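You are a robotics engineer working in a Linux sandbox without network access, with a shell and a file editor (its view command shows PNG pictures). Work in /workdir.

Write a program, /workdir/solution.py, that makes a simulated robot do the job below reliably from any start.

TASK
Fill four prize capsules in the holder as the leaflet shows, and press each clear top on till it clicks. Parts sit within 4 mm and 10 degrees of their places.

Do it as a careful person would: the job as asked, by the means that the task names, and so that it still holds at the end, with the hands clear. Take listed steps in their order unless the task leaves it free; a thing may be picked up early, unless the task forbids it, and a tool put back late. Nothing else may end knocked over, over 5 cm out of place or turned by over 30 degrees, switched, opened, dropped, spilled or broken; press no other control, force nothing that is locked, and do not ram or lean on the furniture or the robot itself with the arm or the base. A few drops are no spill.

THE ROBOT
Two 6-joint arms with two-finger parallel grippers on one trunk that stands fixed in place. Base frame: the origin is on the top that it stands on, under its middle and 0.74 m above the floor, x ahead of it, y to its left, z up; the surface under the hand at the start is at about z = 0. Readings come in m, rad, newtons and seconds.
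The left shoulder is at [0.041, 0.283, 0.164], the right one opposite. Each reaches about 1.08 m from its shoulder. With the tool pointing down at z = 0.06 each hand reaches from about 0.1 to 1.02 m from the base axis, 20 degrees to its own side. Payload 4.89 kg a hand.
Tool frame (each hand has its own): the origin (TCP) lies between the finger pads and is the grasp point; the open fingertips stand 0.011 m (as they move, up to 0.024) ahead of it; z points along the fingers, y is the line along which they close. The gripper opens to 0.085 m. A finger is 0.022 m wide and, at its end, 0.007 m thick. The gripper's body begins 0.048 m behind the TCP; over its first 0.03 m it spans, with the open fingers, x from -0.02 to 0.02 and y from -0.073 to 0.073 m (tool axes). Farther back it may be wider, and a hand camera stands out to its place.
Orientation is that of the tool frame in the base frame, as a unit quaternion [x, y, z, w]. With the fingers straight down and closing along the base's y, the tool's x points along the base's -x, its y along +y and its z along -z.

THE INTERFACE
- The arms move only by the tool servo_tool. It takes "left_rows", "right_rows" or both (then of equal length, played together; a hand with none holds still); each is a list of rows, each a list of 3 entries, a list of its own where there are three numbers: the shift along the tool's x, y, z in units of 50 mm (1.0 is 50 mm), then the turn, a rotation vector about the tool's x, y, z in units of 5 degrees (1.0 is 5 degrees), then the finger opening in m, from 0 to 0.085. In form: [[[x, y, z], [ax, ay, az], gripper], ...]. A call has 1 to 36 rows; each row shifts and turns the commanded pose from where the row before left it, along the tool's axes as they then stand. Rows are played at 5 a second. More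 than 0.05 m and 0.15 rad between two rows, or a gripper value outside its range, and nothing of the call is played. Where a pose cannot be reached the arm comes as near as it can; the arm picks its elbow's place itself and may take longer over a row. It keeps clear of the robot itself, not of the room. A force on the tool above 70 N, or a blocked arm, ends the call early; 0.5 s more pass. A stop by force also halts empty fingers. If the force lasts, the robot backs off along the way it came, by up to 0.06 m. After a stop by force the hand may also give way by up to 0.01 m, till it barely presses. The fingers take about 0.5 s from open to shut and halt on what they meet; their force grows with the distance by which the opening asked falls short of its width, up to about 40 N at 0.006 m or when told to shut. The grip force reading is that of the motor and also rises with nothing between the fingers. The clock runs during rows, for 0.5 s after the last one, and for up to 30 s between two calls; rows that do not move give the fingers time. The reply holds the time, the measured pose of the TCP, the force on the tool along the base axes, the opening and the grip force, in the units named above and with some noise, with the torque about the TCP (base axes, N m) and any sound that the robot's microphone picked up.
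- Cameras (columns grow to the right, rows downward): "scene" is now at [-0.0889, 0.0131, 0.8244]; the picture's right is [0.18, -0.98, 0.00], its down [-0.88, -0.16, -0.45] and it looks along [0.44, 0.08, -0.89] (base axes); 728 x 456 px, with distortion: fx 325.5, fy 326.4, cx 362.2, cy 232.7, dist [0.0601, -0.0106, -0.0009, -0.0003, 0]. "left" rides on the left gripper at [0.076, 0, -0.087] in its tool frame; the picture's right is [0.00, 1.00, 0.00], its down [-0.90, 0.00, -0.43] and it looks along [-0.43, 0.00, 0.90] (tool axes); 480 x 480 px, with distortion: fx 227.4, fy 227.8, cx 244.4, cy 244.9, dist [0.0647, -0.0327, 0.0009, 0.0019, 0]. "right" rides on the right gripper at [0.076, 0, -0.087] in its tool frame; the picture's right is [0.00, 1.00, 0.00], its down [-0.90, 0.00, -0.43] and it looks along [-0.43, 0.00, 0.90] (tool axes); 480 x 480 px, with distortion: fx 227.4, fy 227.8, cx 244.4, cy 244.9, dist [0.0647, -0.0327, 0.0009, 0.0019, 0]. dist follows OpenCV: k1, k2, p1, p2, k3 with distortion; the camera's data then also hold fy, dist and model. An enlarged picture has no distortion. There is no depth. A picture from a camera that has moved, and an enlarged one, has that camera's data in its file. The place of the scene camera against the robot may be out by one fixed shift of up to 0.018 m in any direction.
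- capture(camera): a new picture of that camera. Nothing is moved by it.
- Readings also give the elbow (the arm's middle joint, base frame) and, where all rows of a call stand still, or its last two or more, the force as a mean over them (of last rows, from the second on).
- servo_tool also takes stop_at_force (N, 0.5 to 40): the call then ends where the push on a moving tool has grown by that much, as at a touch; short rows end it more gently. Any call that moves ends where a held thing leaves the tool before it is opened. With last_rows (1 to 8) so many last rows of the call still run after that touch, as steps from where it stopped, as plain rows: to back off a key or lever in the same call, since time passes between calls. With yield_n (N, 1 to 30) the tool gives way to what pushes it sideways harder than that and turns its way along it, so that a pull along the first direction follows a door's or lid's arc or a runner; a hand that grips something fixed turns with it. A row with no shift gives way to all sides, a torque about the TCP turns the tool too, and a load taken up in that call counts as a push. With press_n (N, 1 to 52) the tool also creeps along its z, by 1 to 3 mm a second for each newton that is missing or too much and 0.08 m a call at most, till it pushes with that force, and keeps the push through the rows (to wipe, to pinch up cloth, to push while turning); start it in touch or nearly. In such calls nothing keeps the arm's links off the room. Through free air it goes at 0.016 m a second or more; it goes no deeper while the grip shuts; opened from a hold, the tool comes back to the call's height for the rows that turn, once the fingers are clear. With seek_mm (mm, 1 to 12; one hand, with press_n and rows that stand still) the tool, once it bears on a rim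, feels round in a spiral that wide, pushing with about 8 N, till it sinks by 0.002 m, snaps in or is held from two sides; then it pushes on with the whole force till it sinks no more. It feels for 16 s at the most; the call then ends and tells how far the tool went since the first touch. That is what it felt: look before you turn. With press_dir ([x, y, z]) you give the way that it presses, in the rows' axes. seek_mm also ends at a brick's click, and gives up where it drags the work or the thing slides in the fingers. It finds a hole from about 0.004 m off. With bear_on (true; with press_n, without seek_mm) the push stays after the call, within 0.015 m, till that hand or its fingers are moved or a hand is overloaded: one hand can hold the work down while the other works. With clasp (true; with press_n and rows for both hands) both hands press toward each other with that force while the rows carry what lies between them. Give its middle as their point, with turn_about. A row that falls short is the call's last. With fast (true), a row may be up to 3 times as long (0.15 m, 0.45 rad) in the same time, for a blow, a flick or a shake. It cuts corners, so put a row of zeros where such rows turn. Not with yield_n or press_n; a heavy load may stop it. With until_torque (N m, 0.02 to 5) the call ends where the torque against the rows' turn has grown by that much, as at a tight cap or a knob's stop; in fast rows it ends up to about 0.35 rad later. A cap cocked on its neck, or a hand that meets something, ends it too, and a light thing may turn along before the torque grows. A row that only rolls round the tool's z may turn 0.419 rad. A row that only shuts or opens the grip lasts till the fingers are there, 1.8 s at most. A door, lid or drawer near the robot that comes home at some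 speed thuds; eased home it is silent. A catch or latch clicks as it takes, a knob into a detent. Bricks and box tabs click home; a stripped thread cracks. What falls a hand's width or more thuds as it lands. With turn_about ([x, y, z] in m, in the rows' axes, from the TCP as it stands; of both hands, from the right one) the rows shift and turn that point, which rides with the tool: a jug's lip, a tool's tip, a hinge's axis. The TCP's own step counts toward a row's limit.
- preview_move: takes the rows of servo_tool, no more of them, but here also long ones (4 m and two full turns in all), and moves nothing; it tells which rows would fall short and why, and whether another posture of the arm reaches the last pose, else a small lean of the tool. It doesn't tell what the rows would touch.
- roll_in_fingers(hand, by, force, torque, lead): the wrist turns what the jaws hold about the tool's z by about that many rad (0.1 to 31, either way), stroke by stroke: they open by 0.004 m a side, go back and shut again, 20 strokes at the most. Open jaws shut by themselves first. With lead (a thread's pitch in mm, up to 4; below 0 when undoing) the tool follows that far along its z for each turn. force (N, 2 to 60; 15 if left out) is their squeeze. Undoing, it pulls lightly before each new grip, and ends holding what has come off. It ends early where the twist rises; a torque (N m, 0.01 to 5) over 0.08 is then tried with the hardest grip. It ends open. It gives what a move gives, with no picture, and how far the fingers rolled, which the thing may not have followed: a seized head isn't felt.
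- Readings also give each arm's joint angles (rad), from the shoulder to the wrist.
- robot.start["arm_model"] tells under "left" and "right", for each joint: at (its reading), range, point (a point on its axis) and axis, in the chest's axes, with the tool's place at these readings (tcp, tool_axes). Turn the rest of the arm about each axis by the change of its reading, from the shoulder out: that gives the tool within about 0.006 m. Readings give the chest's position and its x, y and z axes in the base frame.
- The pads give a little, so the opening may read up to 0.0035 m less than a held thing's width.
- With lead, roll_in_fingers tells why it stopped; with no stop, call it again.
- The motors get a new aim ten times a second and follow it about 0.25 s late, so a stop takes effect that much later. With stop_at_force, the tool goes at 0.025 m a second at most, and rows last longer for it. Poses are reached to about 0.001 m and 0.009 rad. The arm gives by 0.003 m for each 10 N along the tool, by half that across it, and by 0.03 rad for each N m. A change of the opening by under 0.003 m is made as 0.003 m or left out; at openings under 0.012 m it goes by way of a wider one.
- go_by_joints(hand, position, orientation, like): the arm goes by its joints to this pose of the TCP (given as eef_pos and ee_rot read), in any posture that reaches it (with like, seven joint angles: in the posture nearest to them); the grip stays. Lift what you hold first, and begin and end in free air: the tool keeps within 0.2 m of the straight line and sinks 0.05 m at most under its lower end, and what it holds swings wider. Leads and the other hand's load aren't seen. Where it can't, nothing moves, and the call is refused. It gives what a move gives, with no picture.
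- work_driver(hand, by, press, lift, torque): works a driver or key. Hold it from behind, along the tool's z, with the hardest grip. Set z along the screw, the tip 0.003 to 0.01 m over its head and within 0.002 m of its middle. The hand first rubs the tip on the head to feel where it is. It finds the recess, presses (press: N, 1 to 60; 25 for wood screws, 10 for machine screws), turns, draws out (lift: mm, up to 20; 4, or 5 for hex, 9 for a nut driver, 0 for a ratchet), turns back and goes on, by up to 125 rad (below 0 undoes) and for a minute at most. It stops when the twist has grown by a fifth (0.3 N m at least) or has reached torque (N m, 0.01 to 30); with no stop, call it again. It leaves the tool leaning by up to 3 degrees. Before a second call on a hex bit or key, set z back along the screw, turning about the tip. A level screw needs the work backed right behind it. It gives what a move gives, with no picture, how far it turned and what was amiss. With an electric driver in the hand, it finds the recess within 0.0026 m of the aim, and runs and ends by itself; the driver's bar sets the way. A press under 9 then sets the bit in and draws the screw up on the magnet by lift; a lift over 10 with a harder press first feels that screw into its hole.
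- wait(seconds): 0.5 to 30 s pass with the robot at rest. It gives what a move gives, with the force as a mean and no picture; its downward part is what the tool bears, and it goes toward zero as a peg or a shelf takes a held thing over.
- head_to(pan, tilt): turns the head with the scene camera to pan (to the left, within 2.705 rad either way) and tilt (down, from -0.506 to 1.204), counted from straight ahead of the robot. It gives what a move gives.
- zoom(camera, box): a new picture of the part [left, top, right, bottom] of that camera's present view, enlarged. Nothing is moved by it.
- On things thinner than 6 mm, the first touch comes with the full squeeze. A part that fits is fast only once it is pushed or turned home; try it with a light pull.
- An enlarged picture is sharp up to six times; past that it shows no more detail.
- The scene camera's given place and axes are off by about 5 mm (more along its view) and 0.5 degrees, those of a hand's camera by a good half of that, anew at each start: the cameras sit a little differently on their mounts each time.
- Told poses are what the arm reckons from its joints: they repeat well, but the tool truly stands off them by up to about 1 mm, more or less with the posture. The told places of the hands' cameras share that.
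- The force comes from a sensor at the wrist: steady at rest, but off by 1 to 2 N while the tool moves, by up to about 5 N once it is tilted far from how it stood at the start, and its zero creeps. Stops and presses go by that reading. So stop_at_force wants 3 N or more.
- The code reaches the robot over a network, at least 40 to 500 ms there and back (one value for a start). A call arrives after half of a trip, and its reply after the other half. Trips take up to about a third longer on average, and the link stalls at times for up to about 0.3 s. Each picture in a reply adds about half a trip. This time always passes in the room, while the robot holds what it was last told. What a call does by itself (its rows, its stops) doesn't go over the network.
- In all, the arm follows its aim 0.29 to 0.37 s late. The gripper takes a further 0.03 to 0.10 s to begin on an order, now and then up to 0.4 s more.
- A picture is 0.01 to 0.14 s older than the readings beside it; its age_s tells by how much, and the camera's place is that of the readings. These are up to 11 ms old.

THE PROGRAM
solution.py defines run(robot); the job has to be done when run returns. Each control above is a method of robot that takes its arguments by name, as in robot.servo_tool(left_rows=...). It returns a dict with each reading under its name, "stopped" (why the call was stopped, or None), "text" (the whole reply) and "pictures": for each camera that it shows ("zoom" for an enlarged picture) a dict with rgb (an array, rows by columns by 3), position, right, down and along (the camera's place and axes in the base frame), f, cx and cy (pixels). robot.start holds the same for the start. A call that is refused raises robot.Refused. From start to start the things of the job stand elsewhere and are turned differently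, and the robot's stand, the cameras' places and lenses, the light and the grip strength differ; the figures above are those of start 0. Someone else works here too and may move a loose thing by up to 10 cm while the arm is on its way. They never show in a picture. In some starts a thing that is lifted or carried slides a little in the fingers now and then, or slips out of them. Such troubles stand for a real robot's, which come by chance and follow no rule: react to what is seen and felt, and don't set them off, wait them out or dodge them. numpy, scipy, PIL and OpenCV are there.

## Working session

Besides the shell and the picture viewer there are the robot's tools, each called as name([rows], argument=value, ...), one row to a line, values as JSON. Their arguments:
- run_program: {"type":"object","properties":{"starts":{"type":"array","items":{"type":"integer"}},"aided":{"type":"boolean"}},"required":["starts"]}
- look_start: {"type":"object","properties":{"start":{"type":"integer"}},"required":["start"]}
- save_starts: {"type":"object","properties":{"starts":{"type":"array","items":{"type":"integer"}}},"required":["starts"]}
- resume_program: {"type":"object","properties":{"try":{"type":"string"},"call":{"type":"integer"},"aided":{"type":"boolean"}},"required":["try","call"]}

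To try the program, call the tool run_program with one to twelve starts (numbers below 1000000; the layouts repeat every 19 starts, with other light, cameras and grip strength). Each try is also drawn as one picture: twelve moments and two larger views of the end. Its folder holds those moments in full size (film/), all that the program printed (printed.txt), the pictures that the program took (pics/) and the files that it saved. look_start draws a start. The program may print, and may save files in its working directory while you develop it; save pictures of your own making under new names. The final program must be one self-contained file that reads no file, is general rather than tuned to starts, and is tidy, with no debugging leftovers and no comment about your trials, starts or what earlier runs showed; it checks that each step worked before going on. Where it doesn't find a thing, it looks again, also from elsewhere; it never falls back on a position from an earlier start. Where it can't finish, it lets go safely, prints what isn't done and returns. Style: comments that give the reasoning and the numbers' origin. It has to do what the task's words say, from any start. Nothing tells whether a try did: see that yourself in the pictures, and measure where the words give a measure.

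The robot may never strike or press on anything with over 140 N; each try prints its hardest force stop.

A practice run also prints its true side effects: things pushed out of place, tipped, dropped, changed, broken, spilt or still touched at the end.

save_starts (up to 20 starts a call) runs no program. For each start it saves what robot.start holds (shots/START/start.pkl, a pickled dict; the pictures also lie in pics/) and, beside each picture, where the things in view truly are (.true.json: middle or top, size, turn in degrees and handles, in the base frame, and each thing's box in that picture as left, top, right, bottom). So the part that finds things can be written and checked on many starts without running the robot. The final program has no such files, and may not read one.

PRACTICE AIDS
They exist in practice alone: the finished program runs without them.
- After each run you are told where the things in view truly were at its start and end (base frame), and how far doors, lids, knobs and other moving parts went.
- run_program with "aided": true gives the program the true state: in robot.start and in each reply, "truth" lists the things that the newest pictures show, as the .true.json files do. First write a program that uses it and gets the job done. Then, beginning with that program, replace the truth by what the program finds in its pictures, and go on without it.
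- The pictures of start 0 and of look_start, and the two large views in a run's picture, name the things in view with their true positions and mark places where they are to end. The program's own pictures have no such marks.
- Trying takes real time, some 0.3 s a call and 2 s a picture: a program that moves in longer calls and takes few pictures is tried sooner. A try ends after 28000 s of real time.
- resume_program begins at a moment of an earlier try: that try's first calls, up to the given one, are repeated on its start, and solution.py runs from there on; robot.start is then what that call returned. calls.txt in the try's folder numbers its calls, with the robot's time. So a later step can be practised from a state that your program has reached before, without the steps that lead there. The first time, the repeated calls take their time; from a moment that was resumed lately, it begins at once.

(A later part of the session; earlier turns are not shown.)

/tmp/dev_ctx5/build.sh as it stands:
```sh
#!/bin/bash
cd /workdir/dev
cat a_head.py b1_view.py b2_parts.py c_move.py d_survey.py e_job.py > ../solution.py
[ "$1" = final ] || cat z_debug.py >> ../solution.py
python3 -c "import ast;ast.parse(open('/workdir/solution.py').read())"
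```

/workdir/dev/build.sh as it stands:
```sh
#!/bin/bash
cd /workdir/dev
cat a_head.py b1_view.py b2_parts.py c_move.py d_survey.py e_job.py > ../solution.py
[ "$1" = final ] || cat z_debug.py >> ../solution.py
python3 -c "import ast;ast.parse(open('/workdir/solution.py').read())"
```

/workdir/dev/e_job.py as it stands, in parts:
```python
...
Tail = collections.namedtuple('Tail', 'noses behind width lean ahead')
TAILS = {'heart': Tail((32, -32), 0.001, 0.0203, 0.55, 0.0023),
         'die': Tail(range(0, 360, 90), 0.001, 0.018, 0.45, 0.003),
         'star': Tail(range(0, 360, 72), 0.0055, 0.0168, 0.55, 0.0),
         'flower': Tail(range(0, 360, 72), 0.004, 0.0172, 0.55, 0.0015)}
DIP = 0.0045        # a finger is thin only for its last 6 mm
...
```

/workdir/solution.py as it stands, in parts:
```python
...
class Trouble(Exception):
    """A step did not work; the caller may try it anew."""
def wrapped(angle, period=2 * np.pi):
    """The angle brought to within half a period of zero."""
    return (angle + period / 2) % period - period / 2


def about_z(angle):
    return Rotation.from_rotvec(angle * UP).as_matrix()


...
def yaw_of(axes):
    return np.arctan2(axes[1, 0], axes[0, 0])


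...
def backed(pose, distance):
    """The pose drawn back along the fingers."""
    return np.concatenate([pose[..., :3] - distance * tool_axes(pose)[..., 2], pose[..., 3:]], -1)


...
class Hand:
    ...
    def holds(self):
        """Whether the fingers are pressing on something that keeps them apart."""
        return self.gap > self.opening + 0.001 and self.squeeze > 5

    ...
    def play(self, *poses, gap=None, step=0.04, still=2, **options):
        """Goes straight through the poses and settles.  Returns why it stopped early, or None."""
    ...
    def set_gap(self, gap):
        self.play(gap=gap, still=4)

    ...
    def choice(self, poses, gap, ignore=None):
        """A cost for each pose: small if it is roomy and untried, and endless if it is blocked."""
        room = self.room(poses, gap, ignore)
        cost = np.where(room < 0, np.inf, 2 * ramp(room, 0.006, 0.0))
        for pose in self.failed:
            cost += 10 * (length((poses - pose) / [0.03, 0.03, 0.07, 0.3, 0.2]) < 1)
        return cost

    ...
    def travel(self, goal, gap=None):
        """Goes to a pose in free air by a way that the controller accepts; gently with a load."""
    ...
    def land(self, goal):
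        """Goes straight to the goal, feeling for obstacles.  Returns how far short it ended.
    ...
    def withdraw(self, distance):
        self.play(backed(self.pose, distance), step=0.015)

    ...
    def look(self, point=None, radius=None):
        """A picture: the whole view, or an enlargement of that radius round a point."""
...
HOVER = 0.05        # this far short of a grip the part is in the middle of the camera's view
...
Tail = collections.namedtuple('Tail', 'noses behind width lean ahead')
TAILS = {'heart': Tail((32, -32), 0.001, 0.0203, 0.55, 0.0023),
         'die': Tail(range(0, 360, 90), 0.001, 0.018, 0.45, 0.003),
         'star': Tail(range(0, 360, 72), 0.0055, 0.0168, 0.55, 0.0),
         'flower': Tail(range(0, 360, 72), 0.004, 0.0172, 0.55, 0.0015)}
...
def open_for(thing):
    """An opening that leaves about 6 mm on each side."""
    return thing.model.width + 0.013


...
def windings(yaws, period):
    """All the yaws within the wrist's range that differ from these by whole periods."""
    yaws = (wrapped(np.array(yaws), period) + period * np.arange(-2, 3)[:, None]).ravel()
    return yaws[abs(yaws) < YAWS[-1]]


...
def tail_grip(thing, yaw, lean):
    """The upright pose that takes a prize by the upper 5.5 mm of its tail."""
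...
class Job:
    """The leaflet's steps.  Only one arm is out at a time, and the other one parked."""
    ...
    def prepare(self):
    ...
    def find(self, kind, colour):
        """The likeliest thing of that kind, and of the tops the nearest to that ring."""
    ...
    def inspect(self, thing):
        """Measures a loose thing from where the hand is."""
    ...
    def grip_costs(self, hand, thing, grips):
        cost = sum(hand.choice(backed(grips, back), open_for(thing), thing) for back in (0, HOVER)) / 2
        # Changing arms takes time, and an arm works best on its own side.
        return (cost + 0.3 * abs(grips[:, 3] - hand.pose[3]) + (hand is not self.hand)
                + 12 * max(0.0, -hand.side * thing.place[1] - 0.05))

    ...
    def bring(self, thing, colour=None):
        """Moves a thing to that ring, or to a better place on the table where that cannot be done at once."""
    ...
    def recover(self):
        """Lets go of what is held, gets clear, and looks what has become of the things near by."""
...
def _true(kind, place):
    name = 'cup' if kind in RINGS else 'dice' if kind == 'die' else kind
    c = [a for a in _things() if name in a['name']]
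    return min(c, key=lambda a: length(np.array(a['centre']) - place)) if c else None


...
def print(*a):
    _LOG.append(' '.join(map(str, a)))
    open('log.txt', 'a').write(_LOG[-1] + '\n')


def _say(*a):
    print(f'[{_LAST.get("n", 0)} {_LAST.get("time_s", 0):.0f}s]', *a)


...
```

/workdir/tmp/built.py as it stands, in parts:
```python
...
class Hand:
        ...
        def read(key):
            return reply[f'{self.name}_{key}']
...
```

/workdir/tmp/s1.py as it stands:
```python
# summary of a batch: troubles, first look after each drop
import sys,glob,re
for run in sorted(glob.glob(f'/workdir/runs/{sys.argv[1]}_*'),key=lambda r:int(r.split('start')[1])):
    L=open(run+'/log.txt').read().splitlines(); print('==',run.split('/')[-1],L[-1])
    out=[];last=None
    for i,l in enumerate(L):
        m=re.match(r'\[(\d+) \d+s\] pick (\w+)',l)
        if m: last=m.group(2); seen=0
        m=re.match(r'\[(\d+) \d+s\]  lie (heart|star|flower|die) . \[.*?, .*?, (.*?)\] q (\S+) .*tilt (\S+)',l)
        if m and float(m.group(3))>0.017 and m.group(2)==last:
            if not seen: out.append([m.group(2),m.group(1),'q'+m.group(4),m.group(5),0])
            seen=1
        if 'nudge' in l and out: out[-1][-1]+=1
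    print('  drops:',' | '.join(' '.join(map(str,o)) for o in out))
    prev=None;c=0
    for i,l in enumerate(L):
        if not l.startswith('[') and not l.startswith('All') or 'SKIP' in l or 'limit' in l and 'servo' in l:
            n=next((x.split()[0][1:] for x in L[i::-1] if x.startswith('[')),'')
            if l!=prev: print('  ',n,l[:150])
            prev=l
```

run_program(starts=[3,12,6,10], aided=true)

```text
start 3: the program ran to its end; ended at 827 s after 534 calls; force stops 0; side effects: none; picture: runs/026_start3/film.png
truly, at the start (base frame, m): capsule cup middle [0.395, 0.407, 0.014], turned 124.0 degrees; dice prize middle [0.292, -0.045, 0.009], turned -151.0 degrees; capsule cup middle [0.135, 0.232, 0.014], turned 149.0 degrees; heart prize middle [0.431, -0.128, 0.008], turned -64.0 degrees; capsule cup middle [0.164, 0.033, 0.014], turned 13.0 degrees; flower prize middle [0.229, 0.415, 0.008], turned -4.0 degrees; capsule cup middle [0.418, 0.095, 0.014], turned -144.0 degrees; star prize middle [0.392, -0.018, 0.008], turned -9.0 degrees; capsule top middle [0.179, -0.099, 0.014], turned 154.0 degrees; capsule top middle [0.376, -0.261, 0.014], turned -129.0 degrees; capsule top middle [0.343, -0.121, 0.014], turned -174.0 degrees; capsule top middle [0.014, -0.111, 0.014], turned -171.0 degrees; leaflet middle [0.585, 0.082, 0.133], turned -89.0 degrees; twine reel middle [0.62, -0.43, 0.03], turned -100.0 degrees; twine reel middle [0.62, 0.53, 0.03], turned 180.0 degrees
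truly, at the end (base frame, m): capsule cup middle [0.248, 0.092, 0.022], turned 124.0 degrees; dice prize middle [0.249, 0.092, 0.021], turned -90.0 degrees; capsule cup middle [0.248, 0.008, 0.022], turned 147.0 degrees; heart prize middle [0.247, 0.009, 0.02], turned -90.0 degrees; capsule cup middle [0.332, 0.092, 0.022], turned -17.0 degrees; flower prize middle [0.334, 0.092, 0.02], turned -91.0 degrees; capsule cup middle [0.332, 0.008, 0.022], turned -144.0 degrees; star prize middle [0.333, 0.007, 0.02], turned -90.0 degrees; capsule top middle [0.332, 0.092, 0.044], turned 154.0 degrees; capsule top middle [0.248, 0.092, 0.044], turned -99.0 degrees; capsule top middle [0.332, 0.008, 0.044], turned -175.0 degrees; capsule top middle [0.248, 0.008, 0.044], turned -152.0 degrees; case cover middle [0.392, 0.738, 0.058], turned -90.0 degrees; twine reel middle [0.61, 0.64, 0.03], turned -140.0 degrees; twine reel middle [0.62, 0.53, 0.03], turned 180.0 degrees
All four capsules are filled and closed.

start 12: the program ran to its end; ended at 674 s after 415 calls; force stops 0; side effects: none; picture: runs/026_start12/film.png
truly, at the start (base frame, m): capsule cup middle [0.116, 0.097, 0.014], turned -71.0 degrees; dice prize middle [0.387, 0.122, 0.009], turned 38.0 degrees; capsule cup middle [0.176, 0.007, 0.014], turned -52.0 degrees; heart prize middle [0.081, -0.213, 0.008], turned 100.0 degrees; capsule cup middle [0.282, 0.228, 0.014], turned 51.0 degrees; flower prize middle [0.308, 0.399, 0.008], turned -68.0 degrees; capsule cup middle [0.4, 0.038, 0.014], turned 5.0 degrees; star prize middle [0.123, -0.118, 0.008], turned 72.0 degrees; capsule top middle [0.348, -0.159, 0.014], turned 128.0 degrees; capsule top middle [0.367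, -0.383, 0.014], turned -94.0 degrees; capsule top middle [0.234, 0.128, 0.014], turned -53.0 degrees; capsule top middle [0.349, -0.268, 0.014], turned -35.0 degrees; leaflet middle [0.586, -0.012, 0.133], turned -89.0 degrees; twine reel middle [0.62, -0.48, 0.03], turned -100.0 degrees
truly, at the end (base frame, m): capsule cup middle [0.248, 0.042, 0.022], turned -72.0 degrees; dice prize middle [0.248, 0.042, 0.021], turned -91.0 degrees; capsule cup middle [0.248, -0.042, 0.022], turned -52.0 degrees; heart prize middle [0.247, -0.042, 0.02], turned -85.0 degrees; capsule cup middle [0.332, 0.042, 0.022], turned 51.0 degrees; flower prize middle [0.334, 0.042, 0.02], turned -89.0 degrees; capsule cup middle [0.332, -0.042, 0.022], turned 4.0 degrees; star prize middle [0.334, -0.041, 0.02], turned -90.0 degrees; capsule top middle [0.332, -0.042, 0.044], turned 128.0 degrees; capsule top middle [0.248, 0.042, 0.044], turned -95.0 degrees; capsule top middle [0.332, 0.042, 0.044], turned -53.0 degrees; capsule top middle [0.248, -0.042, 0.044], turned -31.0 degrees; case cover middle [0.392, 0.688, 0.058], turned -90.0 degrees; twine reel middle [0.61, 0.59, 0.03], turned -140.0 degrees
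All four capsules are filled and closed.

start 6: the program ran to its end; ended at 754 s after 532 calls; force stops 0; side effects: none; picture: runs/026_start6/film.png
truly, at the start (base frame, m): capsule cup middle [0.254, 0.293, 0.014], turned -11.0 degrees; dice prize middle [0.398, -0.003, 0.009], turned -44.0 degrees; capsule cup middle [0.413, 0.13, 0.014], turned 61.0 degrees; heart prize middle [0.16, -0.271, 0.008], turned 94.0 degrees; capsule cup middle [0.462, 0.275, 0.014], turned 21.0 degrees; capsule cup middle [0.24, 0.128, 0.014], turned -10.0 degrees; star prize middle [0.453, -0.121, 0.008], turned -70.0 degrees; capsule top middle [0.379, -0.156, 0.014], turned 6.0 degrees; capsule top middle [0.223, -0.315, 0.014], turned 44.0 degrees; capsule top middle [0.402, -0.283, 0.014], turned -117.0 degrees; twine reel middle [0.62, -0.48, 0.03], turned -100.0 degrees; leaflet middle [0.586, -0.018, 0.133], turned -91.0 degrees; twine reel middle [0.62, 0.48, 0.03], turned -180.0 degrees
truly, at the end (base frame, m): capsule cup middle [0.248, 0.042, 0.022], turned -12.0 degrees; dice prize middle [0.248, 0.042, 0.021], turned -90.0 degrees; capsule cup middle [0.249, -0.041, 0.022], turned 60.0 degrees; capsule cup middle [0.332, 0.042, 0.022], turned 21.0 degrees; flower prize middle [0.333, 0.043, 0.02], turned -90.0 degrees; capsule cup middle [0.332, -0.042, 0.022], turned -9.0 degrees; capsule top middle [0.332, -0.042, 0.044], turned -23.0 degrees; capsule top middle [0.249, -0.041, 0.044], turned 44.0 degrees; capsule top middle [0.248, 0.042, 0.044], turned -118.0 degrees; capsule top middle [0.332, 0.042, 0.044], turned -20.0 degrees; case cover middle [0.392, 0.688, 0.058], turned -90.0 degrees; twine reel middle [0.61, 0.59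, 0.03], turned -140.0 degrees
All four capsules are filled and closed.

start 10: the program ran to its end; ended at 617 s after 424 calls; force stops 0; side effects: none; picture: runs/026_start10/film.png
truly, at the start (base frame, m): capsule cup middle [0.196, 0.06, 0.014], turned 178.0 degrees; dice prize middle [0.184, 0.187, 0.009], turned 4.0 degrees; capsule cup middle [0.394, -0.153, 0.014], turned 163.0 degrees; heart prize middle [0.318, -0.26, 0.008], turned 104.0 degrees; capsule cup middle [0.292, 0.243, 0.014], turned -7.0 degrees; flower prize middle [0.087, 0.213, 0.008], turned -26.0 degrees; capsule cup middle [0.322, 0.136, 0.014], turned -41.0 degrees; star prize middle [0.261, -0.272, 0.008], turned 31.0 degrees; capsule top middle [0.132, -0.146, 0.014], turned -171.0 degrees; capsule top middle [0.296, -0.408, 0.014], turned 158.0 degrees; capsule top middle [0.414, -0.022, 0.014], turned -69.0 degrees; capsule top middle [0.463, -0.345, 0.014], turned 80.0 degrees; leaflet middle [0.584, -0.074, 0.133], turned -88.0 degrees; twine reel middle [0.62, -0.53, 0.03], turned -100.0 degrees
truly, at the end (base frame, m): capsule cup middle [0.248, -0.007, 0.022], turned 178.0 degrees; dice prize middle [0.249, -0.006, 0.021], turned -90.0 degrees; capsule cup middle [0.248, -0.092, 0.022], turned 162.0 degrees; heart prize middle [0.247, -0.092, 0.02], turned -89.0 degrees; capsule cup middle [0.332, -0.008, 0.022], turned -8.0 degrees; flower prize middle [0.332, -0.008, 0.02], turned -90.0 degrees; capsule cup middle [0.332, -0.092, 0.022], turned -41.0 degrees; star prize middle [0.333, -0.092, 0.02], turned -90.0 degrees; capsule top middle [0.332, -0.008, 0.044], turned -171.0 degrees; capsule top middle [0.248, -0.092, 0.044], turned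 157.0 degrees; capsule top middle [0.332, -0.092, 0.044], turned -69.0 degrees; capsule top middle [0.248, -0.007, 0.044], turned 79.0 degrees; case cover middle [0.392, 0.638, 0.058], turned -90.0 degrees; twine reel middle [0.61, 0.54, 0.03], turned -140.0 degrees; taper case middle [0.257, 0.9, 0.007], turned -90.0 degrees; twine reel middle [0.62, -0.53, 0.03], turned -100.0 degrees
All four capsules are filled and closed.
```

```bash
cd /workdir && python3 tmp/s1.py 026; grep -E "held (heart|die|star|flower)|put short|nudge|lie (heart|die|star|flower)|SKIP|pick (heart|die|star|flower)|RECOVER|^[a-z]" runs/026_start6/log.txt | sed -n '6,75p' | cut -c1-170
```

```text
== 026_start3 [534 827s] end
  drops: heart 305 q0.81 0/0 1 | die 342 q0.90 0/0 1 | star 372 q0.85 0/0 1 | flower 425 q0.72 0/0 1
   159 heart: the fingers missed the heart
== 026_start6 [532 754s] end
  drops: heart 257 q0.92 0/0 2 | die 302 q0.88 0/0 1 | star 338 q0.91 0/0 1 | flower 394 q0.82 0/0 2
   178 heart: the fingers missed the heart
== 026_start10 [424 617s] end
  drops: heart 164 q0.82 0/0 1 | die 197 q0.89 0/0 3 | star 252 q0.86 0/0 1 | flower 300 q0.75 0/0 1
== 026_start12 [415 674s] end
  drops: heart 193 q0.79 0/0 1 | die 228 q0.89 0/0 1 | star 265 q0.86 0/0 1 | flower 300 q0.79 0/0 1
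   168 heart: the fingers missed the heart
[162 237s]  lie heart r [0.16, -0.27, 0.008] q 0.95 err [0.0, 1.0, 0.0] yaw 1 tilt 0/0
[162 237s] pick heart right [0.159, -0.261, 0.029, 1.659, 0.4]
[168 247s]  held heart q 0.89 moved [-0.0, -0.0, -0.4] err [-0.6, 1.0, -0.1] yaw 2 tilt 2/0 | exp err [-0.6, 0.9, -0.5] yaw 2 tilt 0/0 gap 0.0216 19.2
[173 259s]  put short 1.2 [0.3, -0.3, 1.1] [0.181, -0.164, 0.028, -0.698, 0.4]
[178 266s]  lie heart r [0.173, -0.157, 0.008] q 0.97 err [0.1, 1.5, 0.0] yaw 0 tilt 0/0
[178 266s] pick heart right [0.161, -0.157, 0.034, 0.297, 0.0]
heart: the fingers missed the heart
[182 274s] RECOVER [0.161, -0.157, 0.034, 0.297, 0.0] 
[190 283s]  lie heart r [0.183, -0.149, 0.008] q 0.97 err [0.4, 1.5, 0.0] yaw -1 tilt 0/0
[193 285s]  lie heart r [0.183, -0.15, 0.008] q 0.97 err [-0.1, 1.0, 0.0] yaw -1 tilt 0/0
[193 285s] pick heart right [0.173, -0.157, 0.034, 0.339, 0.0]
heart: the fingers missed the heart
[197 293s] RECOVER [0.173, -0.157, 0.034, 0.339, 0.0] 
[205 302s]  lie heart r [0.196, -0.152, 0.008] q 0.96 err [0.7, 1.5, 0.0] yaw 0 tilt 0/0
[208 304s]  lie heart r [0.195, -0.152, 0.008] q 0.97 err [0.3, 1.2, 0.0] yaw 0 tilt 0/0
[208 304s] pick heart right [0.183, -0.15, 0.034, 0.078, 0.0]
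heart: the fingers missed the heart
[212 311s] RECOVER [0.183, -0.149, 0.034, 0.078, 0.0] stopped in row 2 (right hand): the held thing left the tool; the commanded pose is now the
[220 320s]  lie heart r [0.208, -0.144, 0.008] q 0.96 err [-0.2, 0.9, 0.0] yaw 0 tilt 0/0
[223 323s]  lie heart r [0.208, -0.144, 0.008] q 0.97 err [-0.2, 0.9, 0.0] yaw -1 tilt 0/0
[223 323s] pick heart right [0.196, -0.147, 0.034, -0.055, 0.0]
heart: the fingers missed the heart
[227 331s] RECOVER [0.196, -0.146, 0.034, -0.055, 0.0] 
[235 339s]  lie heart r [0.211, -0.146, 0.008] q 0.97 err [-0.0, 0.3, 0.0] yaw -0 tilt 0/0
[238 342s]  lie heart r [0.211, -0.146, 0.008] q 0.97 err [-0.1, 0.2, 0.0] yaw -1 tilt 0/0
[238 342s] pick heart right [0.2, -0.152, 0.034, 0.249, 0.0]
[244 352s]  held heart q 0.82 moved [0.0, 0.7, -0.0] err [0.3, 0.1, 0.2] yaw 0 tilt 0/0 | exp err [0.6, -0.6, 0.2] yaw 0 tilt 0/0 gap 0.0204 19.2
[247 355s]  held heart q 0.83 moved [-0.1, 0.2, -0.5] err [-0.4, 1.1, 0.6] yaw -7 tilt 31/31 | exp err [-0.6, 0.8, 0.2] yaw -8 tilt 31/31 gap 0.0204 19.3
[252 363s]  put short 0.7 [0.5, 0.4, 0.1] [0.253, -0.039, 0.058, 0.554, 0.55]
[257 369s]  lie heart r [0.242, -0.04, 0.019] q 0.92 err [-0.6, 0.3, -0.0] yaw 2 tilt 0/0
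[257 369s]  nudge [-5.3, 1.3] -3
[267 380s]  lie heart r [0.246, -0.04, 0.019] q 0.92 err [0.2, 0.9, -0.0] yaw 2 tilt 0/0
[267 380s]  nudge [-1.5, 0.9] 1
[279 394s]  lie heart r [0.248, -0.041, 0.019] q 0.92 err [-0.3, 0.7, -0.0] yaw 2 tilt 0/0
[282 396s]  lie die r [0.398, -0.002, 0.009] q 0.80 err [0.2, 0.6, 0.0] yaw -0 tilt 0/0
[285 400s]  lie die r [0.398, -0.002, 0.009] q 0.87 err [-0.1, 0.9, 0.0] yaw -0 tilt 0/0
[285 400s] pick die right [0.406, 0.007, 0.037, 0.802, 0.0]
[291 410s]  held die q 0.85 moved [-0.7, 0.6, -0.4] err [0.2, 0.3, 0.0] yaw -1 tilt 1/0 | exp err [0.1, -0.6, -0.4] yaw -1 tilt 0/0 gap 0.0179 19.4
[294 414s]  held die q 0.87 moved [0.5, -0.2, 0.5] err [0.1, 0.2, -0.2] yaw -0 tilt 25/26 | exp err [0.4, 0.4, 0.5] yaw -0 tilt 25/26 gap 0.0179 19.5
[297 419s]  put short 0.2 [-0.0, 0.0, 0.2] [0.244, 0.043, 0.059, -0.004, -0.45]
[302 425s]  lie die r [0.247, 0.042, 0.021] q 0.88 err [-0.5, 0.6, -0.0] yaw -0 tilt 0/0
[302 425s]  nudge [-1.5, -1.4] -9
[312 436s]  lie die r [0.248, 0.043, 0.021] q 0.89 err [-0.0, 0.7, -0.0] yaw -0 tilt 0/0
[315 439s]  lie star r [0.451, -0.121, 0.008] q 0.95 err [-0.5, 0.3, 0.0] yaw 0 tilt 0/0
[318 442s]  lie star r [0.452, -0.121, 0.008] q 0.94 err [-0.5, 0.7, 0.0] yaw -1 tilt 0/0
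[321 444s]  lie star r [0.452, -0.121, 0.008] q 0.96 err [-0.4, 0.5, 0.0] yaw -0 tilt 0/0
[321 444s] pick star right [0.452, -0.137, 0.034, 1.599, 0.0]
[327 454s]  held star q 0.89 moved [0.2, 0.2, -0.2] err [-0.4, 0.3, 0.5] yaw -1 tilt 0/0 | exp err [-0.1, 0.6, 0.3] yaw -1 tilt 0/0 gap 0.0172 19.0
[330 457s]  held star q 0.88 moved [-0.6, 0.9, -0.1] err [-1.7, 1.2, 0.2] yaw -6 tilt 31/31 | exp err [-1.1, 0.4, 0.4] yaw -6 tilt 31/31 gap 0.0172 19.0
[333 462s]  put short 0.3 [0.1, -0.1, 0.3] [0.333, -0.038, 0.058, 1.253, 0.55]
[338 468s]  lie star r [0.329, -0.045, 0.019] q 0.91 err [-0.5, 0.8, -0.0] yaw 72 tilt 0/0
[338 468s]  nudge [-2.3, -3.8] 3
[348 479s]  lie star r [0.331, -0.042, 0.019] q 0.91 err [-0.8, 0.5, -0.0] yaw -1 tilt 0/0
[354 494s]  lie flower l [0.144, 0.23, 0.008] q 0.87 err [0.8, 0.8, 0.0] yaw 73 tilt 0/0
[357 496s]  lie flower l [0.143, 0.23, 0.008] q 0.90 err [0.6, 1.1, 0.0] yaw 72 tilt 0/0
[357 496s] pick flower left [0.144, 0.226, 0.028, 1.921, -0.2]
[363 506s]  held flower q 0.88 moved [0.5, -0.8, 0.0] err [0.2, 0.9, 0.2] yaw 0 tilt 0/0 | exp err [-0.8, 1.1, 0.3] yaw 0 tilt 0/0 gap 0.0208 19.9
[368 515s]  put short 0.8 [-0.1, -0.3, 0.7] [0.195, 0.195, 0.027, 2.094, -0.2]
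[373 522s]  lie flower l [0.195, 0.199, 0.007] q 0.87 err [1.2, 0.7, -0.0] yaw 72 tilt 0/0
[373 522s] pick flower left [0.189, 0.185, 0.034, 1.149, 0.0]
[383 538s]  held flower q 0.82 moved [0.0, 0.0, 0.0] err [0.7, 0.4, 0.2] yaw -0 tilt 0/0 | exp err [0.7, 0.4, 0.2] yaw -0 tilt 0/0 gap 0.0179 19.6
[386 542s]  held flower q 0.80 moved [0.3, -0.0, 0.1] err [-1.4, 0.5, 0.0] yaw -5 tilt 30/32 | exp err [-1.3, 0.7, -0.0] yaw -6 tilt 32/32 gap 0.0179 19.5
[389 546s]  put short 0.6 [-0.1, -0.4, 0.4] [0.334, 0.047, 0.058, 1.254, 0.55]
[394 552s]  lie flower l [0.33, 0.037, 0.019] q 0.82 err [0.2, 0.5, -0.0] yaw -1 tilt 0/0
[394 552s]  nudge [-2.4, -4.9] 1
[404 563s]  lie flower l [0.332, 0.04, 0.019] q 0.82 err [0.3, 0.3, -0.0] yaw 0 tilt 0/0
[404 563s]  nudge [-0.2, -2.1] 0
[414 574s]  lie flower l [0.332, 0.043, 0.019] q 0.82 err [0.2, 0.7, -0.0] yaw -0 tilt 0/0
[433 602s]  put short 3.0 [0.6, -0.1, 2.9] [0.333, -0.042, 0.051, -0.524, 0.0]
[457 638s]  put short 3.2 [-0.1, 0.0, 3.2] [0.333, 0.042, 0.05, -0.524, 0.0]
```

```bash
cd /workdir && cat > dev/x_heart.py <<'EOF'

# ================================================================== heart grip experiment
def _truth(job, thing, place):
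    job.hand.look(place, 0.04)
    return _true(thing.kind, place)

VARIANTS = [(42, 0.001), (42, 0.003), (47, 0.003), (37, 0.0), (32, -0.001), (47, 0.0045)]


def _run(robot):
    job = Job(robot); job.prepare(); table = job.table
    rng = np.random.default_rng(int(abs(robot.start['left_eef_pos'][0]) * 1e5))
    moved = False
    for v in list(rng.permutation(len(VARIANTS))) * 3:
        nose, behind = VARIANTS[v]
        TAILS['heart'] = Tail((nose * rng.choice([-1, 1]),), behind, 0.0203, 0.55, 0.0023)
        for attempt in range(4):
            try:
                thing = job.find('heart', 'blue')
                if not moved or thing.axes[2, 2] < 0.9:
                    job.bring(thing); moved = True
                    continue
                hand = job.hand
                for k in range(2):
                    gs = np.array([tail_grip(thing, y, lean) for lean in (1, -1) for y in windings(yaw_of(thing.axes) + np.radians(TAILS['heart'].noses) + np.pi * (lean < 0), 2 * np.pi)])
                    cost = job.grip_costs(hand, thing, gs)
                    if np.isinf(cost.min()):
                        moved = False
                        raise Trouble('no grip')
                    grip = gs[cost.argmin()]
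                    if k == 0:
                        hand.travel(backed(grip, HOVER), gap=open_for(thing)); job.inspect(thing)
                t0 = _true('heart', thing.place)
                hand.play(backed(grip, 0.02)); hand.land(grip)
                hand.set_gap(0.0163)
                held, gap = hand.holds(), hand.gap
                t1 = _truth(job, thing, thing.place)
                n = yaw_of(thing.axes) + np.radians(TAILS['heart'].noses[0]); sg = np.sign(TAILS['heart'].noses[0])
                d = (np.array(t1['centre']) - t0['centre']) @ about_z(n) * [1, sg, 1]
                e = (thing.place - t0['centre']) @ about_z(n) * [1, sg, 1]
                l = (hand.place - grip[:3]) @ about_z(n) * [1, sg, 1]
                _say('GRIP', nose, behind, int(sg), held, gap, 'moved', np.round(d[:2] * 1e3, 1).tolist(), 'turn', sg * wrapped(t1['yaw'] - t0['yaw'], 360), 'seen', np.round(e[:2] * 1e3, 1).tolist(), 'land', np.round(l * 1e3, 1).tolist())
                hand.set_gap(0.034); hand.withdraw(HOVER)
                thing.place[:2] = t1['centre'][:2]
                job.inspect(thing)
                break
            except (Trouble, robot.Refused) as trouble:
                print(trouble); job.recover()
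EOF
dev/build.sh && cat dev/x_heart.py >> solution.py; grep -B2 "missed the heart" runs/026_start{3,12}/log.txt | cut -c1-170; grep -h -A1 "pick heart" runs/026_start{3,10,12}/log.txt | grep held | cut -c1-200
```

```text
runs/026_start3/log.txt-[159 255s]  lie heart r [0.431, -0.128, 0.008] q 0.97 err [0.2, -0.3, 0.0] yaw -1 tilt 0/0
runs/026_start3/log.txt-[159 255s] pick heart right [0.427, -0.14, 0.034, 0.997, 0.0]
runs/026_start3/log.txt:heart: the fingers missed the heart
--
runs/026_start3/log.txt-[174 277s]  lie heart r [0.444, -0.119, 0.008] q 0.96 err [0.3, 0.3, 0.0] yaw -0 tilt 0/0
runs/026_start3/log.txt-[174 277s] pick heart right [0.438, -0.13, 0.034, 1.308, 0.0]
runs/026_start3/log.txt:heart: the fingers missed the heart
--
runs/026_start3/log.txt-[189 298s]  lie heart r [0.443, -0.108, 0.008] q 0.96 err [0.3, 0.5, 0.0] yaw 1 tilt 0/0
runs/026_start3/log.txt-[189 298s] pick heart right [0.431, -0.109, 0.034, 0.363, 0.0]
runs/026_start3/log.txt:heart: the fingers missed the heart
--
runs/026_start3/log.txt-[204 319s]  lie heart r [0.448, -0.102, 0.008] q 0.96 err [0.0, -0.4, 0.0] yaw -1 tilt 0/0
runs/026_start3/log.txt-[204 319s] pick heart right [0.443, -0.114, 0.034, 0.928, 0.0]
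runs/026_start3/log.txt:heart: the fingers missed the heart
--
runs/026_start3/log.txt-[249 384s]  lie heart r [0.468, -0.22, 0.008] q 0.96 err [-0.1, -0.1, 0.0] yaw 1 tilt 0/0
runs/026_start3/log.txt-[249 384s] pick heart right [0.459, -0.212, 0.034, 2.647, 0.0]
runs/026_start3/log.txt:heart: the fingers missed the heart
--
runs/026_start3/log.txt-[261 402s]  lie heart r [0.482, -0.225, 0.008] q 0.96 err [-0.4, 0.3, 0.0] yaw 0 tilt 0/0
runs/026_start3/log.txt-[261 402s] pick heart right [0.47, -0.22, 0.034, 2.499, 0.0]
runs/026_start3/log.txt:heart: the fingers missed the heart
--
runs/026_start3/log.txt-[273 420s]  lie heart r [0.49, -0.235, 0.008] q 0.95 err [-0.3, 0.3, 0.0] yaw 0 tilt 0/0
runs/026_start3/log.txt-[273 420s] pick heart right [0.482, -0.225, 0.034, 2.519, 0.0]
runs/026_start3/log.txt:heart: the fingers missed the heart
--
runs/026_start12/log.txt-[164 272s] pick heart right [0.25, -0.15, 0.034, 2.598, 0.0]
runs/026_start12/log.txt-[168 281s]   servo {} stopped in row 3 (right hand): the held thing left the tool; the commanded pose is now the [0.25, -0.1499, 0.0344] [-0.1, -
runs/026_start12/log.txt:heart: the fingers missed the heart
[239 365s]  held heart q 0.86 moved [0.9, 0.2, 0.0] err [-0.0, -0.2, -0.2] yaw -1 tilt 0/0 | exp err [0.8, -0.7, -0.2] yaw -1 tilt 0/0 gap 0.0208 18.2
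[294 451s]  held heart q 0.97 moved [0.9, -0.5, -0.0] err [0.9, -0.5, 0.4] yaw 0 tilt 2/0 | exp err [-0.0, -0.1, 0.4] yaw -1 tilt 0/0 gap 0.0205 18.6
[153 211s]  held heart q 0.96 moved [0.4, 0.5, -0.0] err [-0.4, 0.7, -0.4] yaw -1 tilt 0/0 | exp err [-0.2, 0.2, -0.4] yaw -0 tilt 0/0 gap 0.0204 18.0
[154 251s]  held heart q 0.93 moved [-0.0, 0.2, -0.0] err [0.1, -0.5, 0.2] yaw 0 tilt 0/0 | exp err [-0.1, -0.5, 0.2] yaw 0 tilt 0/0 gap 0.0213 17.0
[168 281s]   servo {} stopped in row 3 (right hand): the held thing left the tool; the commanded pose is now the [0.25, -0.1499, 0.0344] [-0.1, -0.5, 0.4]
[182 301s]  held heart q 0.93 moved [0.1, 0.2, 0.1] err [0.2, -0.7, 0.1] yaw 0 tilt 0/0 | exp err [0.2, -0.5, 0.2] yaw 0 tilt 0/0 gap 0.0204 17.2
```

run_program(starts=[6,12], aided=true)

```text
start 6: the program ran to its end; ended at 366 s after 276 calls; force stops 0; side effects: none; picture: runs/027_start6/film.png
truly, at the start (base frame, m): capsule cup middle [0.254, 0.293, 0.014], turned -11.0 degrees; dice prize middle [0.398, -0.003, 0.009], turned -44.0 degrees; capsule cup middle [0.413, 0.13, 0.014], turned 61.0 degrees; heart prize middle [0.16, -0.271, 0.008], turned 94.0 degrees; capsule cup middle [0.462, 0.275, 0.014], turned 21.0 degrees; capsule cup middle [0.24, 0.128, 0.014], turned -10.0 degrees; star prize middle [0.453, -0.121, 0.008], turned -70.0 degrees; capsule top middle [0.379, -0.156, 0.014], turned 6.0 degrees; capsule top middle [0.223, -0.315, 0.014], turned 44.0 degrees; capsule top middle [0.402, -0.283, 0.014], turned -117.0 degrees; twine reel middle [0.62, -0.48, 0.03], turned -100.0 degrees; leaflet middle [0.586, -0.018, 0.133], turned -91.0 degrees; twine reel middle [0.62, 0.48, 0.03], turned -180.0 degrees
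truly, at the end (base frame, m): capsule cup middle [0.254, 0.293, 0.014], turned -11.0 degrees; dice prize middle [0.398, -0.003, 0.009], turned -44.0 degrees; capsule cup middle [0.413, 0.13, 0.014], turned 61.0 degrees; heart prize middle [0.185, -0.184, 0.008], turned -176.0 degrees; capsule cup middle [0.462, 0.275, 0.014], turned 21.0 degrees; flower prize middle [0.144, 0.229, 0.008], turned -106.0 degrees; capsule cup middle [0.24, 0.128, 0.014], turned -10.0 degrees; capsule top middle [0.379, -0.156, 0.014], turned 6.0 degrees; capsule top middle [0.223, -0.315, 0.014], turned 44.0 degrees; capsule top middle [0.402, -0.283, 0.014], turned -117.0 degrees; capsule top middle [0.266, -0.203, 0.014], turned -21.0 degrees; case cover middle [0.392, 0.688, 0.058], turned -90.0 degrees; leaflet middle [0.586, -0.018, 0.133], turned -91.0 degrees; twine reel middle [0.61, 0.59, 0.03], turned -140.0 degrees
[276 366s]  lie heart r [0.185, -0.183, 0.008] q 0.96 err [-0.4, 1.1, 0.0] yaw 1 tilt 0/0

start 12: the program ran to its end; ended at 430 s after 279 calls; force stops 0; side effects: none; picture: runs/027_start12/film.png
truly, at the start (base frame, m): capsule cup middle [0.116, 0.097, 0.014], turned -71.0 degrees; dice prize middle [0.387, 0.122, 0.009], turned 38.0 degrees; capsule cup middle [0.176, 0.007, 0.014], turned -52.0 degrees; heart prize middle [0.081, -0.213, 0.008], turned 100.0 degrees; capsule cup middle [0.282, 0.228, 0.014], turned 51.0 degrees; flower prize middle [0.308, 0.399, 0.008], turned -68.0 degrees; capsule cup middle [0.4, 0.038, 0.014], turned 5.0 degrees; star prize middle [0.123, -0.118, 0.008], turned 72.0 degrees; capsule top middle [0.348, -0.159, 0.014], turned 128.0 degrees; capsule top middle [0.367, -0.383, 0.014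], turned -94.0 degrees; capsule top middle [0.234, 0.128, 0.014], turned -53.0 degrees; capsule top middle [0.349, -0.268, 0.014], turned -35.0 degrees; leaflet middle [0.586, -0.012, 0.133], turned -89.0 degrees; twine reel middle [0.62, -0.48, 0.03], turned -100.0 degrees
truly, at the end (base frame, m): capsule cup middle [0.116, 0.097, 0.014], turned -71.0 degrees; dice prize middle [0.387, 0.122, 0.009], turned 38.0 degrees; capsule cup middle [0.176, 0.007, 0.014], turned -52.0 degrees; heart prize middle [0.247, -0.185, 0.008], turned 83.0 degrees; capsule cup middle [0.282, 0.228, 0.014], turned 51.0 degrees; flower prize middle [0.308, 0.399, 0.008], turned -68.0 degrees; capsule cup middle [0.4, 0.038, 0.014], turned 5.0 degrees; star prize middle [0.123, -0.118, 0.008], turned 72.0 degrees; capsule top middle [0.348, -0.159, 0.014], turned 128.0 degrees; capsule top middle [0.367, -0.383, 0.014], turned -94.0 degrees; capsule top middle [0.234, 0.128, 0.014], turned -53.0 degrees; capsule top middle [0.349, -0.268, 0.014], turned -35.0 degrees; case cover middle [0.392, 0.688, 0.058], turned -90.0 degrees; drip board middle [0.251, 0.71, 0.003], turned -90.0 degrees; leaflet middle [0.586, -0.012, 0.133], turned -89.0 degrees; twine reel middle [0.61, 0.59, 0.03], turned -140.0 degrees
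[279 430s]  lie heart r [0.248, -0.185, 0.008] q 0.96 err [0.6, -0.0, 0.0] yaw -0 tilt 0/0
```

```bash
cd /workdir && grep -h GRIP runs/027_*/log.txt | cut -d' ' -f4- | sort
```

```text
32 -0.001 -1 True 0.0204 moved [-0.1, -1.4] turn 1.0 seen [-0.9, -0.4] land [-0.6, -0.3, 0.5]
32 -0.001 -1 True 0.0207 moved [0.0, -0.0] turn -0.0 seen [-1.1, 0.1] land [0.4, 0.1, 0.9]
32 -0.001 -1 True 0.0207 moved [0.5, -0.9] turn 1.0 seen [0.9, -0.4] land [-0.4, -0.1, 0.2]
32 -0.001 1 True 0.0204 moved [0.5, -0.9] turn 0.0 seen [-1.1, -0.9] land [0.2, -0.1, -0.1]
32 -0.001 1 True 0.0207 moved [0.0, 0.0] turn 0.0 seen [0.2, 0.1] land [-0.6, 0.3, -0.6]
32 -0.001 1 True 0.0208 moved [0.0, 0.0] turn 0.0 seen [0.6, 0.5] land [0.4, -0.4, 0.2]
37 0.0 -1 True 0.0204 moved [-0.3, -1.4] turn 1.0 seen [-1.2, -0.3] land [-0.4, -0.4, 0.3]
37 0.0 -1 True 0.0204 moved [-0.9, -0.4] turn -0.0 seen [-0.4, -0.3] land [-0.3, -0.2, -0.9]
37 0.0 -1 True 0.0204 moved [1.0, 0.1] turn 1.0 seen [-0.0, -0.0] land [0.7, 0.5, 0.0]
37 0.0 -1 True 0.0208 moved [-0.8, -1.2] turn -0.0 seen [-0.2, -0.7] land [0.1, -0.3, -0.3]
37 0.0 -1 True 0.0208 moved [0.2, 1.0] turn -0.0 seen [0.2, 0.8] land [0.4, 0.3, 0.4]
37 0.0 1 True 0.0204 moved [0.0, 0.0] turn 0.0 seen [-0.5, 0.9] land [-0.5, 0.2, 0.8]
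42 0.001 -1 True 0.0204 moved [-0.2, 1.0] turn -1.0 seen [-0.2, 1.0] land [-0.7, 0.4, 0.3]
42 0.001 -1 True 0.0204 moved [0.0, -0.0] turn -0.0 seen [0.3, 0.1] land [0.0, 0.3, -0.2]
42 0.001 -1 True 0.0204 moved [0.0, -0.0] turn 1.0 seen [-0.0, -0.2] land [0.3, -0.0, 0.4]
42 0.001 -1 True 0.0204 moved [0.5, 0.9] turn -1.0 seen [-0.1, 0.7] land [-0.3, 0.1, 0.1]
42 0.001 1 True 0.0204 moved [0.4, 0.9] turn -1.0 seen [-0.2, 0.6] land [-0.6, 0.6, 0.3]
42 0.001 1 True 0.0204 moved [0.6, 0.8] turn 0.0 seen [-0.7, 0.7] land [0.0, 0.4, 0.3]
42 0.003 -1 False 0.0164 moved [12.3, -2.9] turn 62.0 seen [0.2, -0.6] land [0.4, 0.3, -0.1]
42 0.003 -1 False 0.0164 moved [21.8, 3.8] turn 109.0 seen [-1.2, -0.0] land [-0.4, 0.5, -0.3]
42 0.003 -1 False 0.0165 moved [9.7, -1.5] turn 51.0 seen [-0.7, -0.0] land [0.4, 0.1, 0.2]
42 0.003 -1 False 0.0171 moved [5.6, -1.5] turn 30.0 seen [-0.2, -0.1] land [-0.2, 0.1, -0.3]
42 0.003 1 False 0.0164 moved [14.2, 2.2] turn 75.0 seen [-0.7, -0.4] land [-0.4, -0.1, -0.4]
42 0.003 1 False 0.0165 moved [3.9, -0.8] turn 23.0 seen [-0.4, 0.6] land [-0.2, -0.1, 0.4]
47 0.003 -1 False 0.0165 moved [14.3, 1.0] turn 72.0 seen [-0.0, -0.8] land [-0.0, -0.1, 0.3]
47 0.003 -1 False 0.0165 moved [4.9, -1.0] turn 28.0 seen [-0.7, 0.5] land [0.1, -0.4, 0.4]
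47 0.003 -1 True 0.0204 moved [0.0, -0.0] turn 2.0 seen [0.2, -0.2] land [-0.1, 0.4, 0.1]
47 0.003 -1 True 0.0204 moved [0.0, -0.0] turn 4.0 seen [-0.0, -0.1] land [0.1, 0.4, 0.1]
47 0.003 -1 True 0.0204 moved [0.3, 0.9] turn -0.0 seen [0.2, 1.1] land [-0.1, -0.2, -0.3]
47 0.003 1 True 0.0208 moved [0.0, 0.0] turn 0.0 seen [-0.3, 0.4] land [0.7, -0.2, 0.4]
47 0.0045 -1 False 0.0164 moved [0.5, -0.9] turn 3.0 seen [-1.0, 0.2] land [-0.6, 0.4, 0.1]
47 0.0045 -1 False 0.0164 moved [1.7, -1.1] turn 10.0 seen [-0.7, -0.0] land [-0.3, 0.2, -0.2]
47 0.0045 -1 False 0.0164 moved [6.0, 0.5] turn 24.0 seen [0.2, 1.1] land [-0.3, 0.1, 0.3]
47 0.0045 -1 False 0.0165 moved [2.8, 0.2] turn 8.0 seen [-0.5, 0.5] land [0.1, 0.5, 0.4]
47 0.0045 -1 False 0.0168 moved [6.3, -0.9] turn 29.0 seen [-0.0, -0.4] land [0.7, 0.2, -0.4]
47 0.0045 1 False 0.0165 moved [2.4, -1.4] turn 13.0 seen [0.2, -0.4] land [-0.3, -0.1, 0.5]
```

```bash
cd /workdir && python3 - <<'EOF'
p='dev/e_job.py'; s=open(p).read()
s=s.replace("Tail((32, -32), 0.001, 0.0203, 0.55, 0.0023)","Tail((47, -47), 0.001, 0.0205, 0.55, 0.0023)")
s=s.replace("Tail(range(0, 360, 72), 0.0055, 0.0168, 0.55, 0.0)","Tail(range(0, 360, 72), 0.005, 0.0173, 0.55, 0.0005)")
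s=s.replace("Tail(range(0, 360, 72), 0.004, 0.0172, 0.55, 0.0015)","Tail(range(0, 360, 72), 0.004, 0.0178, 0.55, 0.0015)")
open(p,'w').write(s)
EOF
dev/build.sh; cat > tmp/s1.py <<'EOF'
# summary of a batch: troubles, first look after each drop, end truth
import sys,glob,re
for run in sorted(glob.glob(f'/workdir/runs/{sys.argv[1]}_*'),key=lambda r:int(r.split('start')[1])):
    L=open(run+'/log.txt').read().splitlines()
    out=[];last=None;short=None
    for i,l in enumerate(L):
        m=re.match(r'\[(\d+) \d+s\] pick (\w+)',l)
        if m: last=m.group(2); seen=0
        m=re.match(r'.* put short (\S+)',l)
        if m: short=m.group(1)
        m=re.match(r'\[(\d+) \d+s\]  lie (heart|star|flower|die) . \[.*?, .*?, (.*?)\] q (\S+) .*tilt (\S+)',l)
        if m and float(m.group(3))>0.017 and m.group(2)==last:
            if not seen: out.append([m.group(2)[0]+m.group(1),'s'+str(short),'q'+m.group(4)[1:],'' if m.group(5)=='0/0' else m.group(5),0])
            seen=1
        if 'nudge' in l and out: out[-1][-1]+=1
    print('==',run.split('/')[-1],L[-1],' | '.join(' '.join(map(str,o)) for o in out))
    for i,l in enumerate(L):
        if not l.startswith('[') and not l.startswith('All') or 'SKIP' in l or 'CHAOS' in l or 'limit' in l and 'servo' in l:
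            n=next((x.split()[0][1:] for x in L[i::-1] if x.startswith('[')),'')
            print('  ',n,l[:150])
EOF
```

```text
(no output)
```

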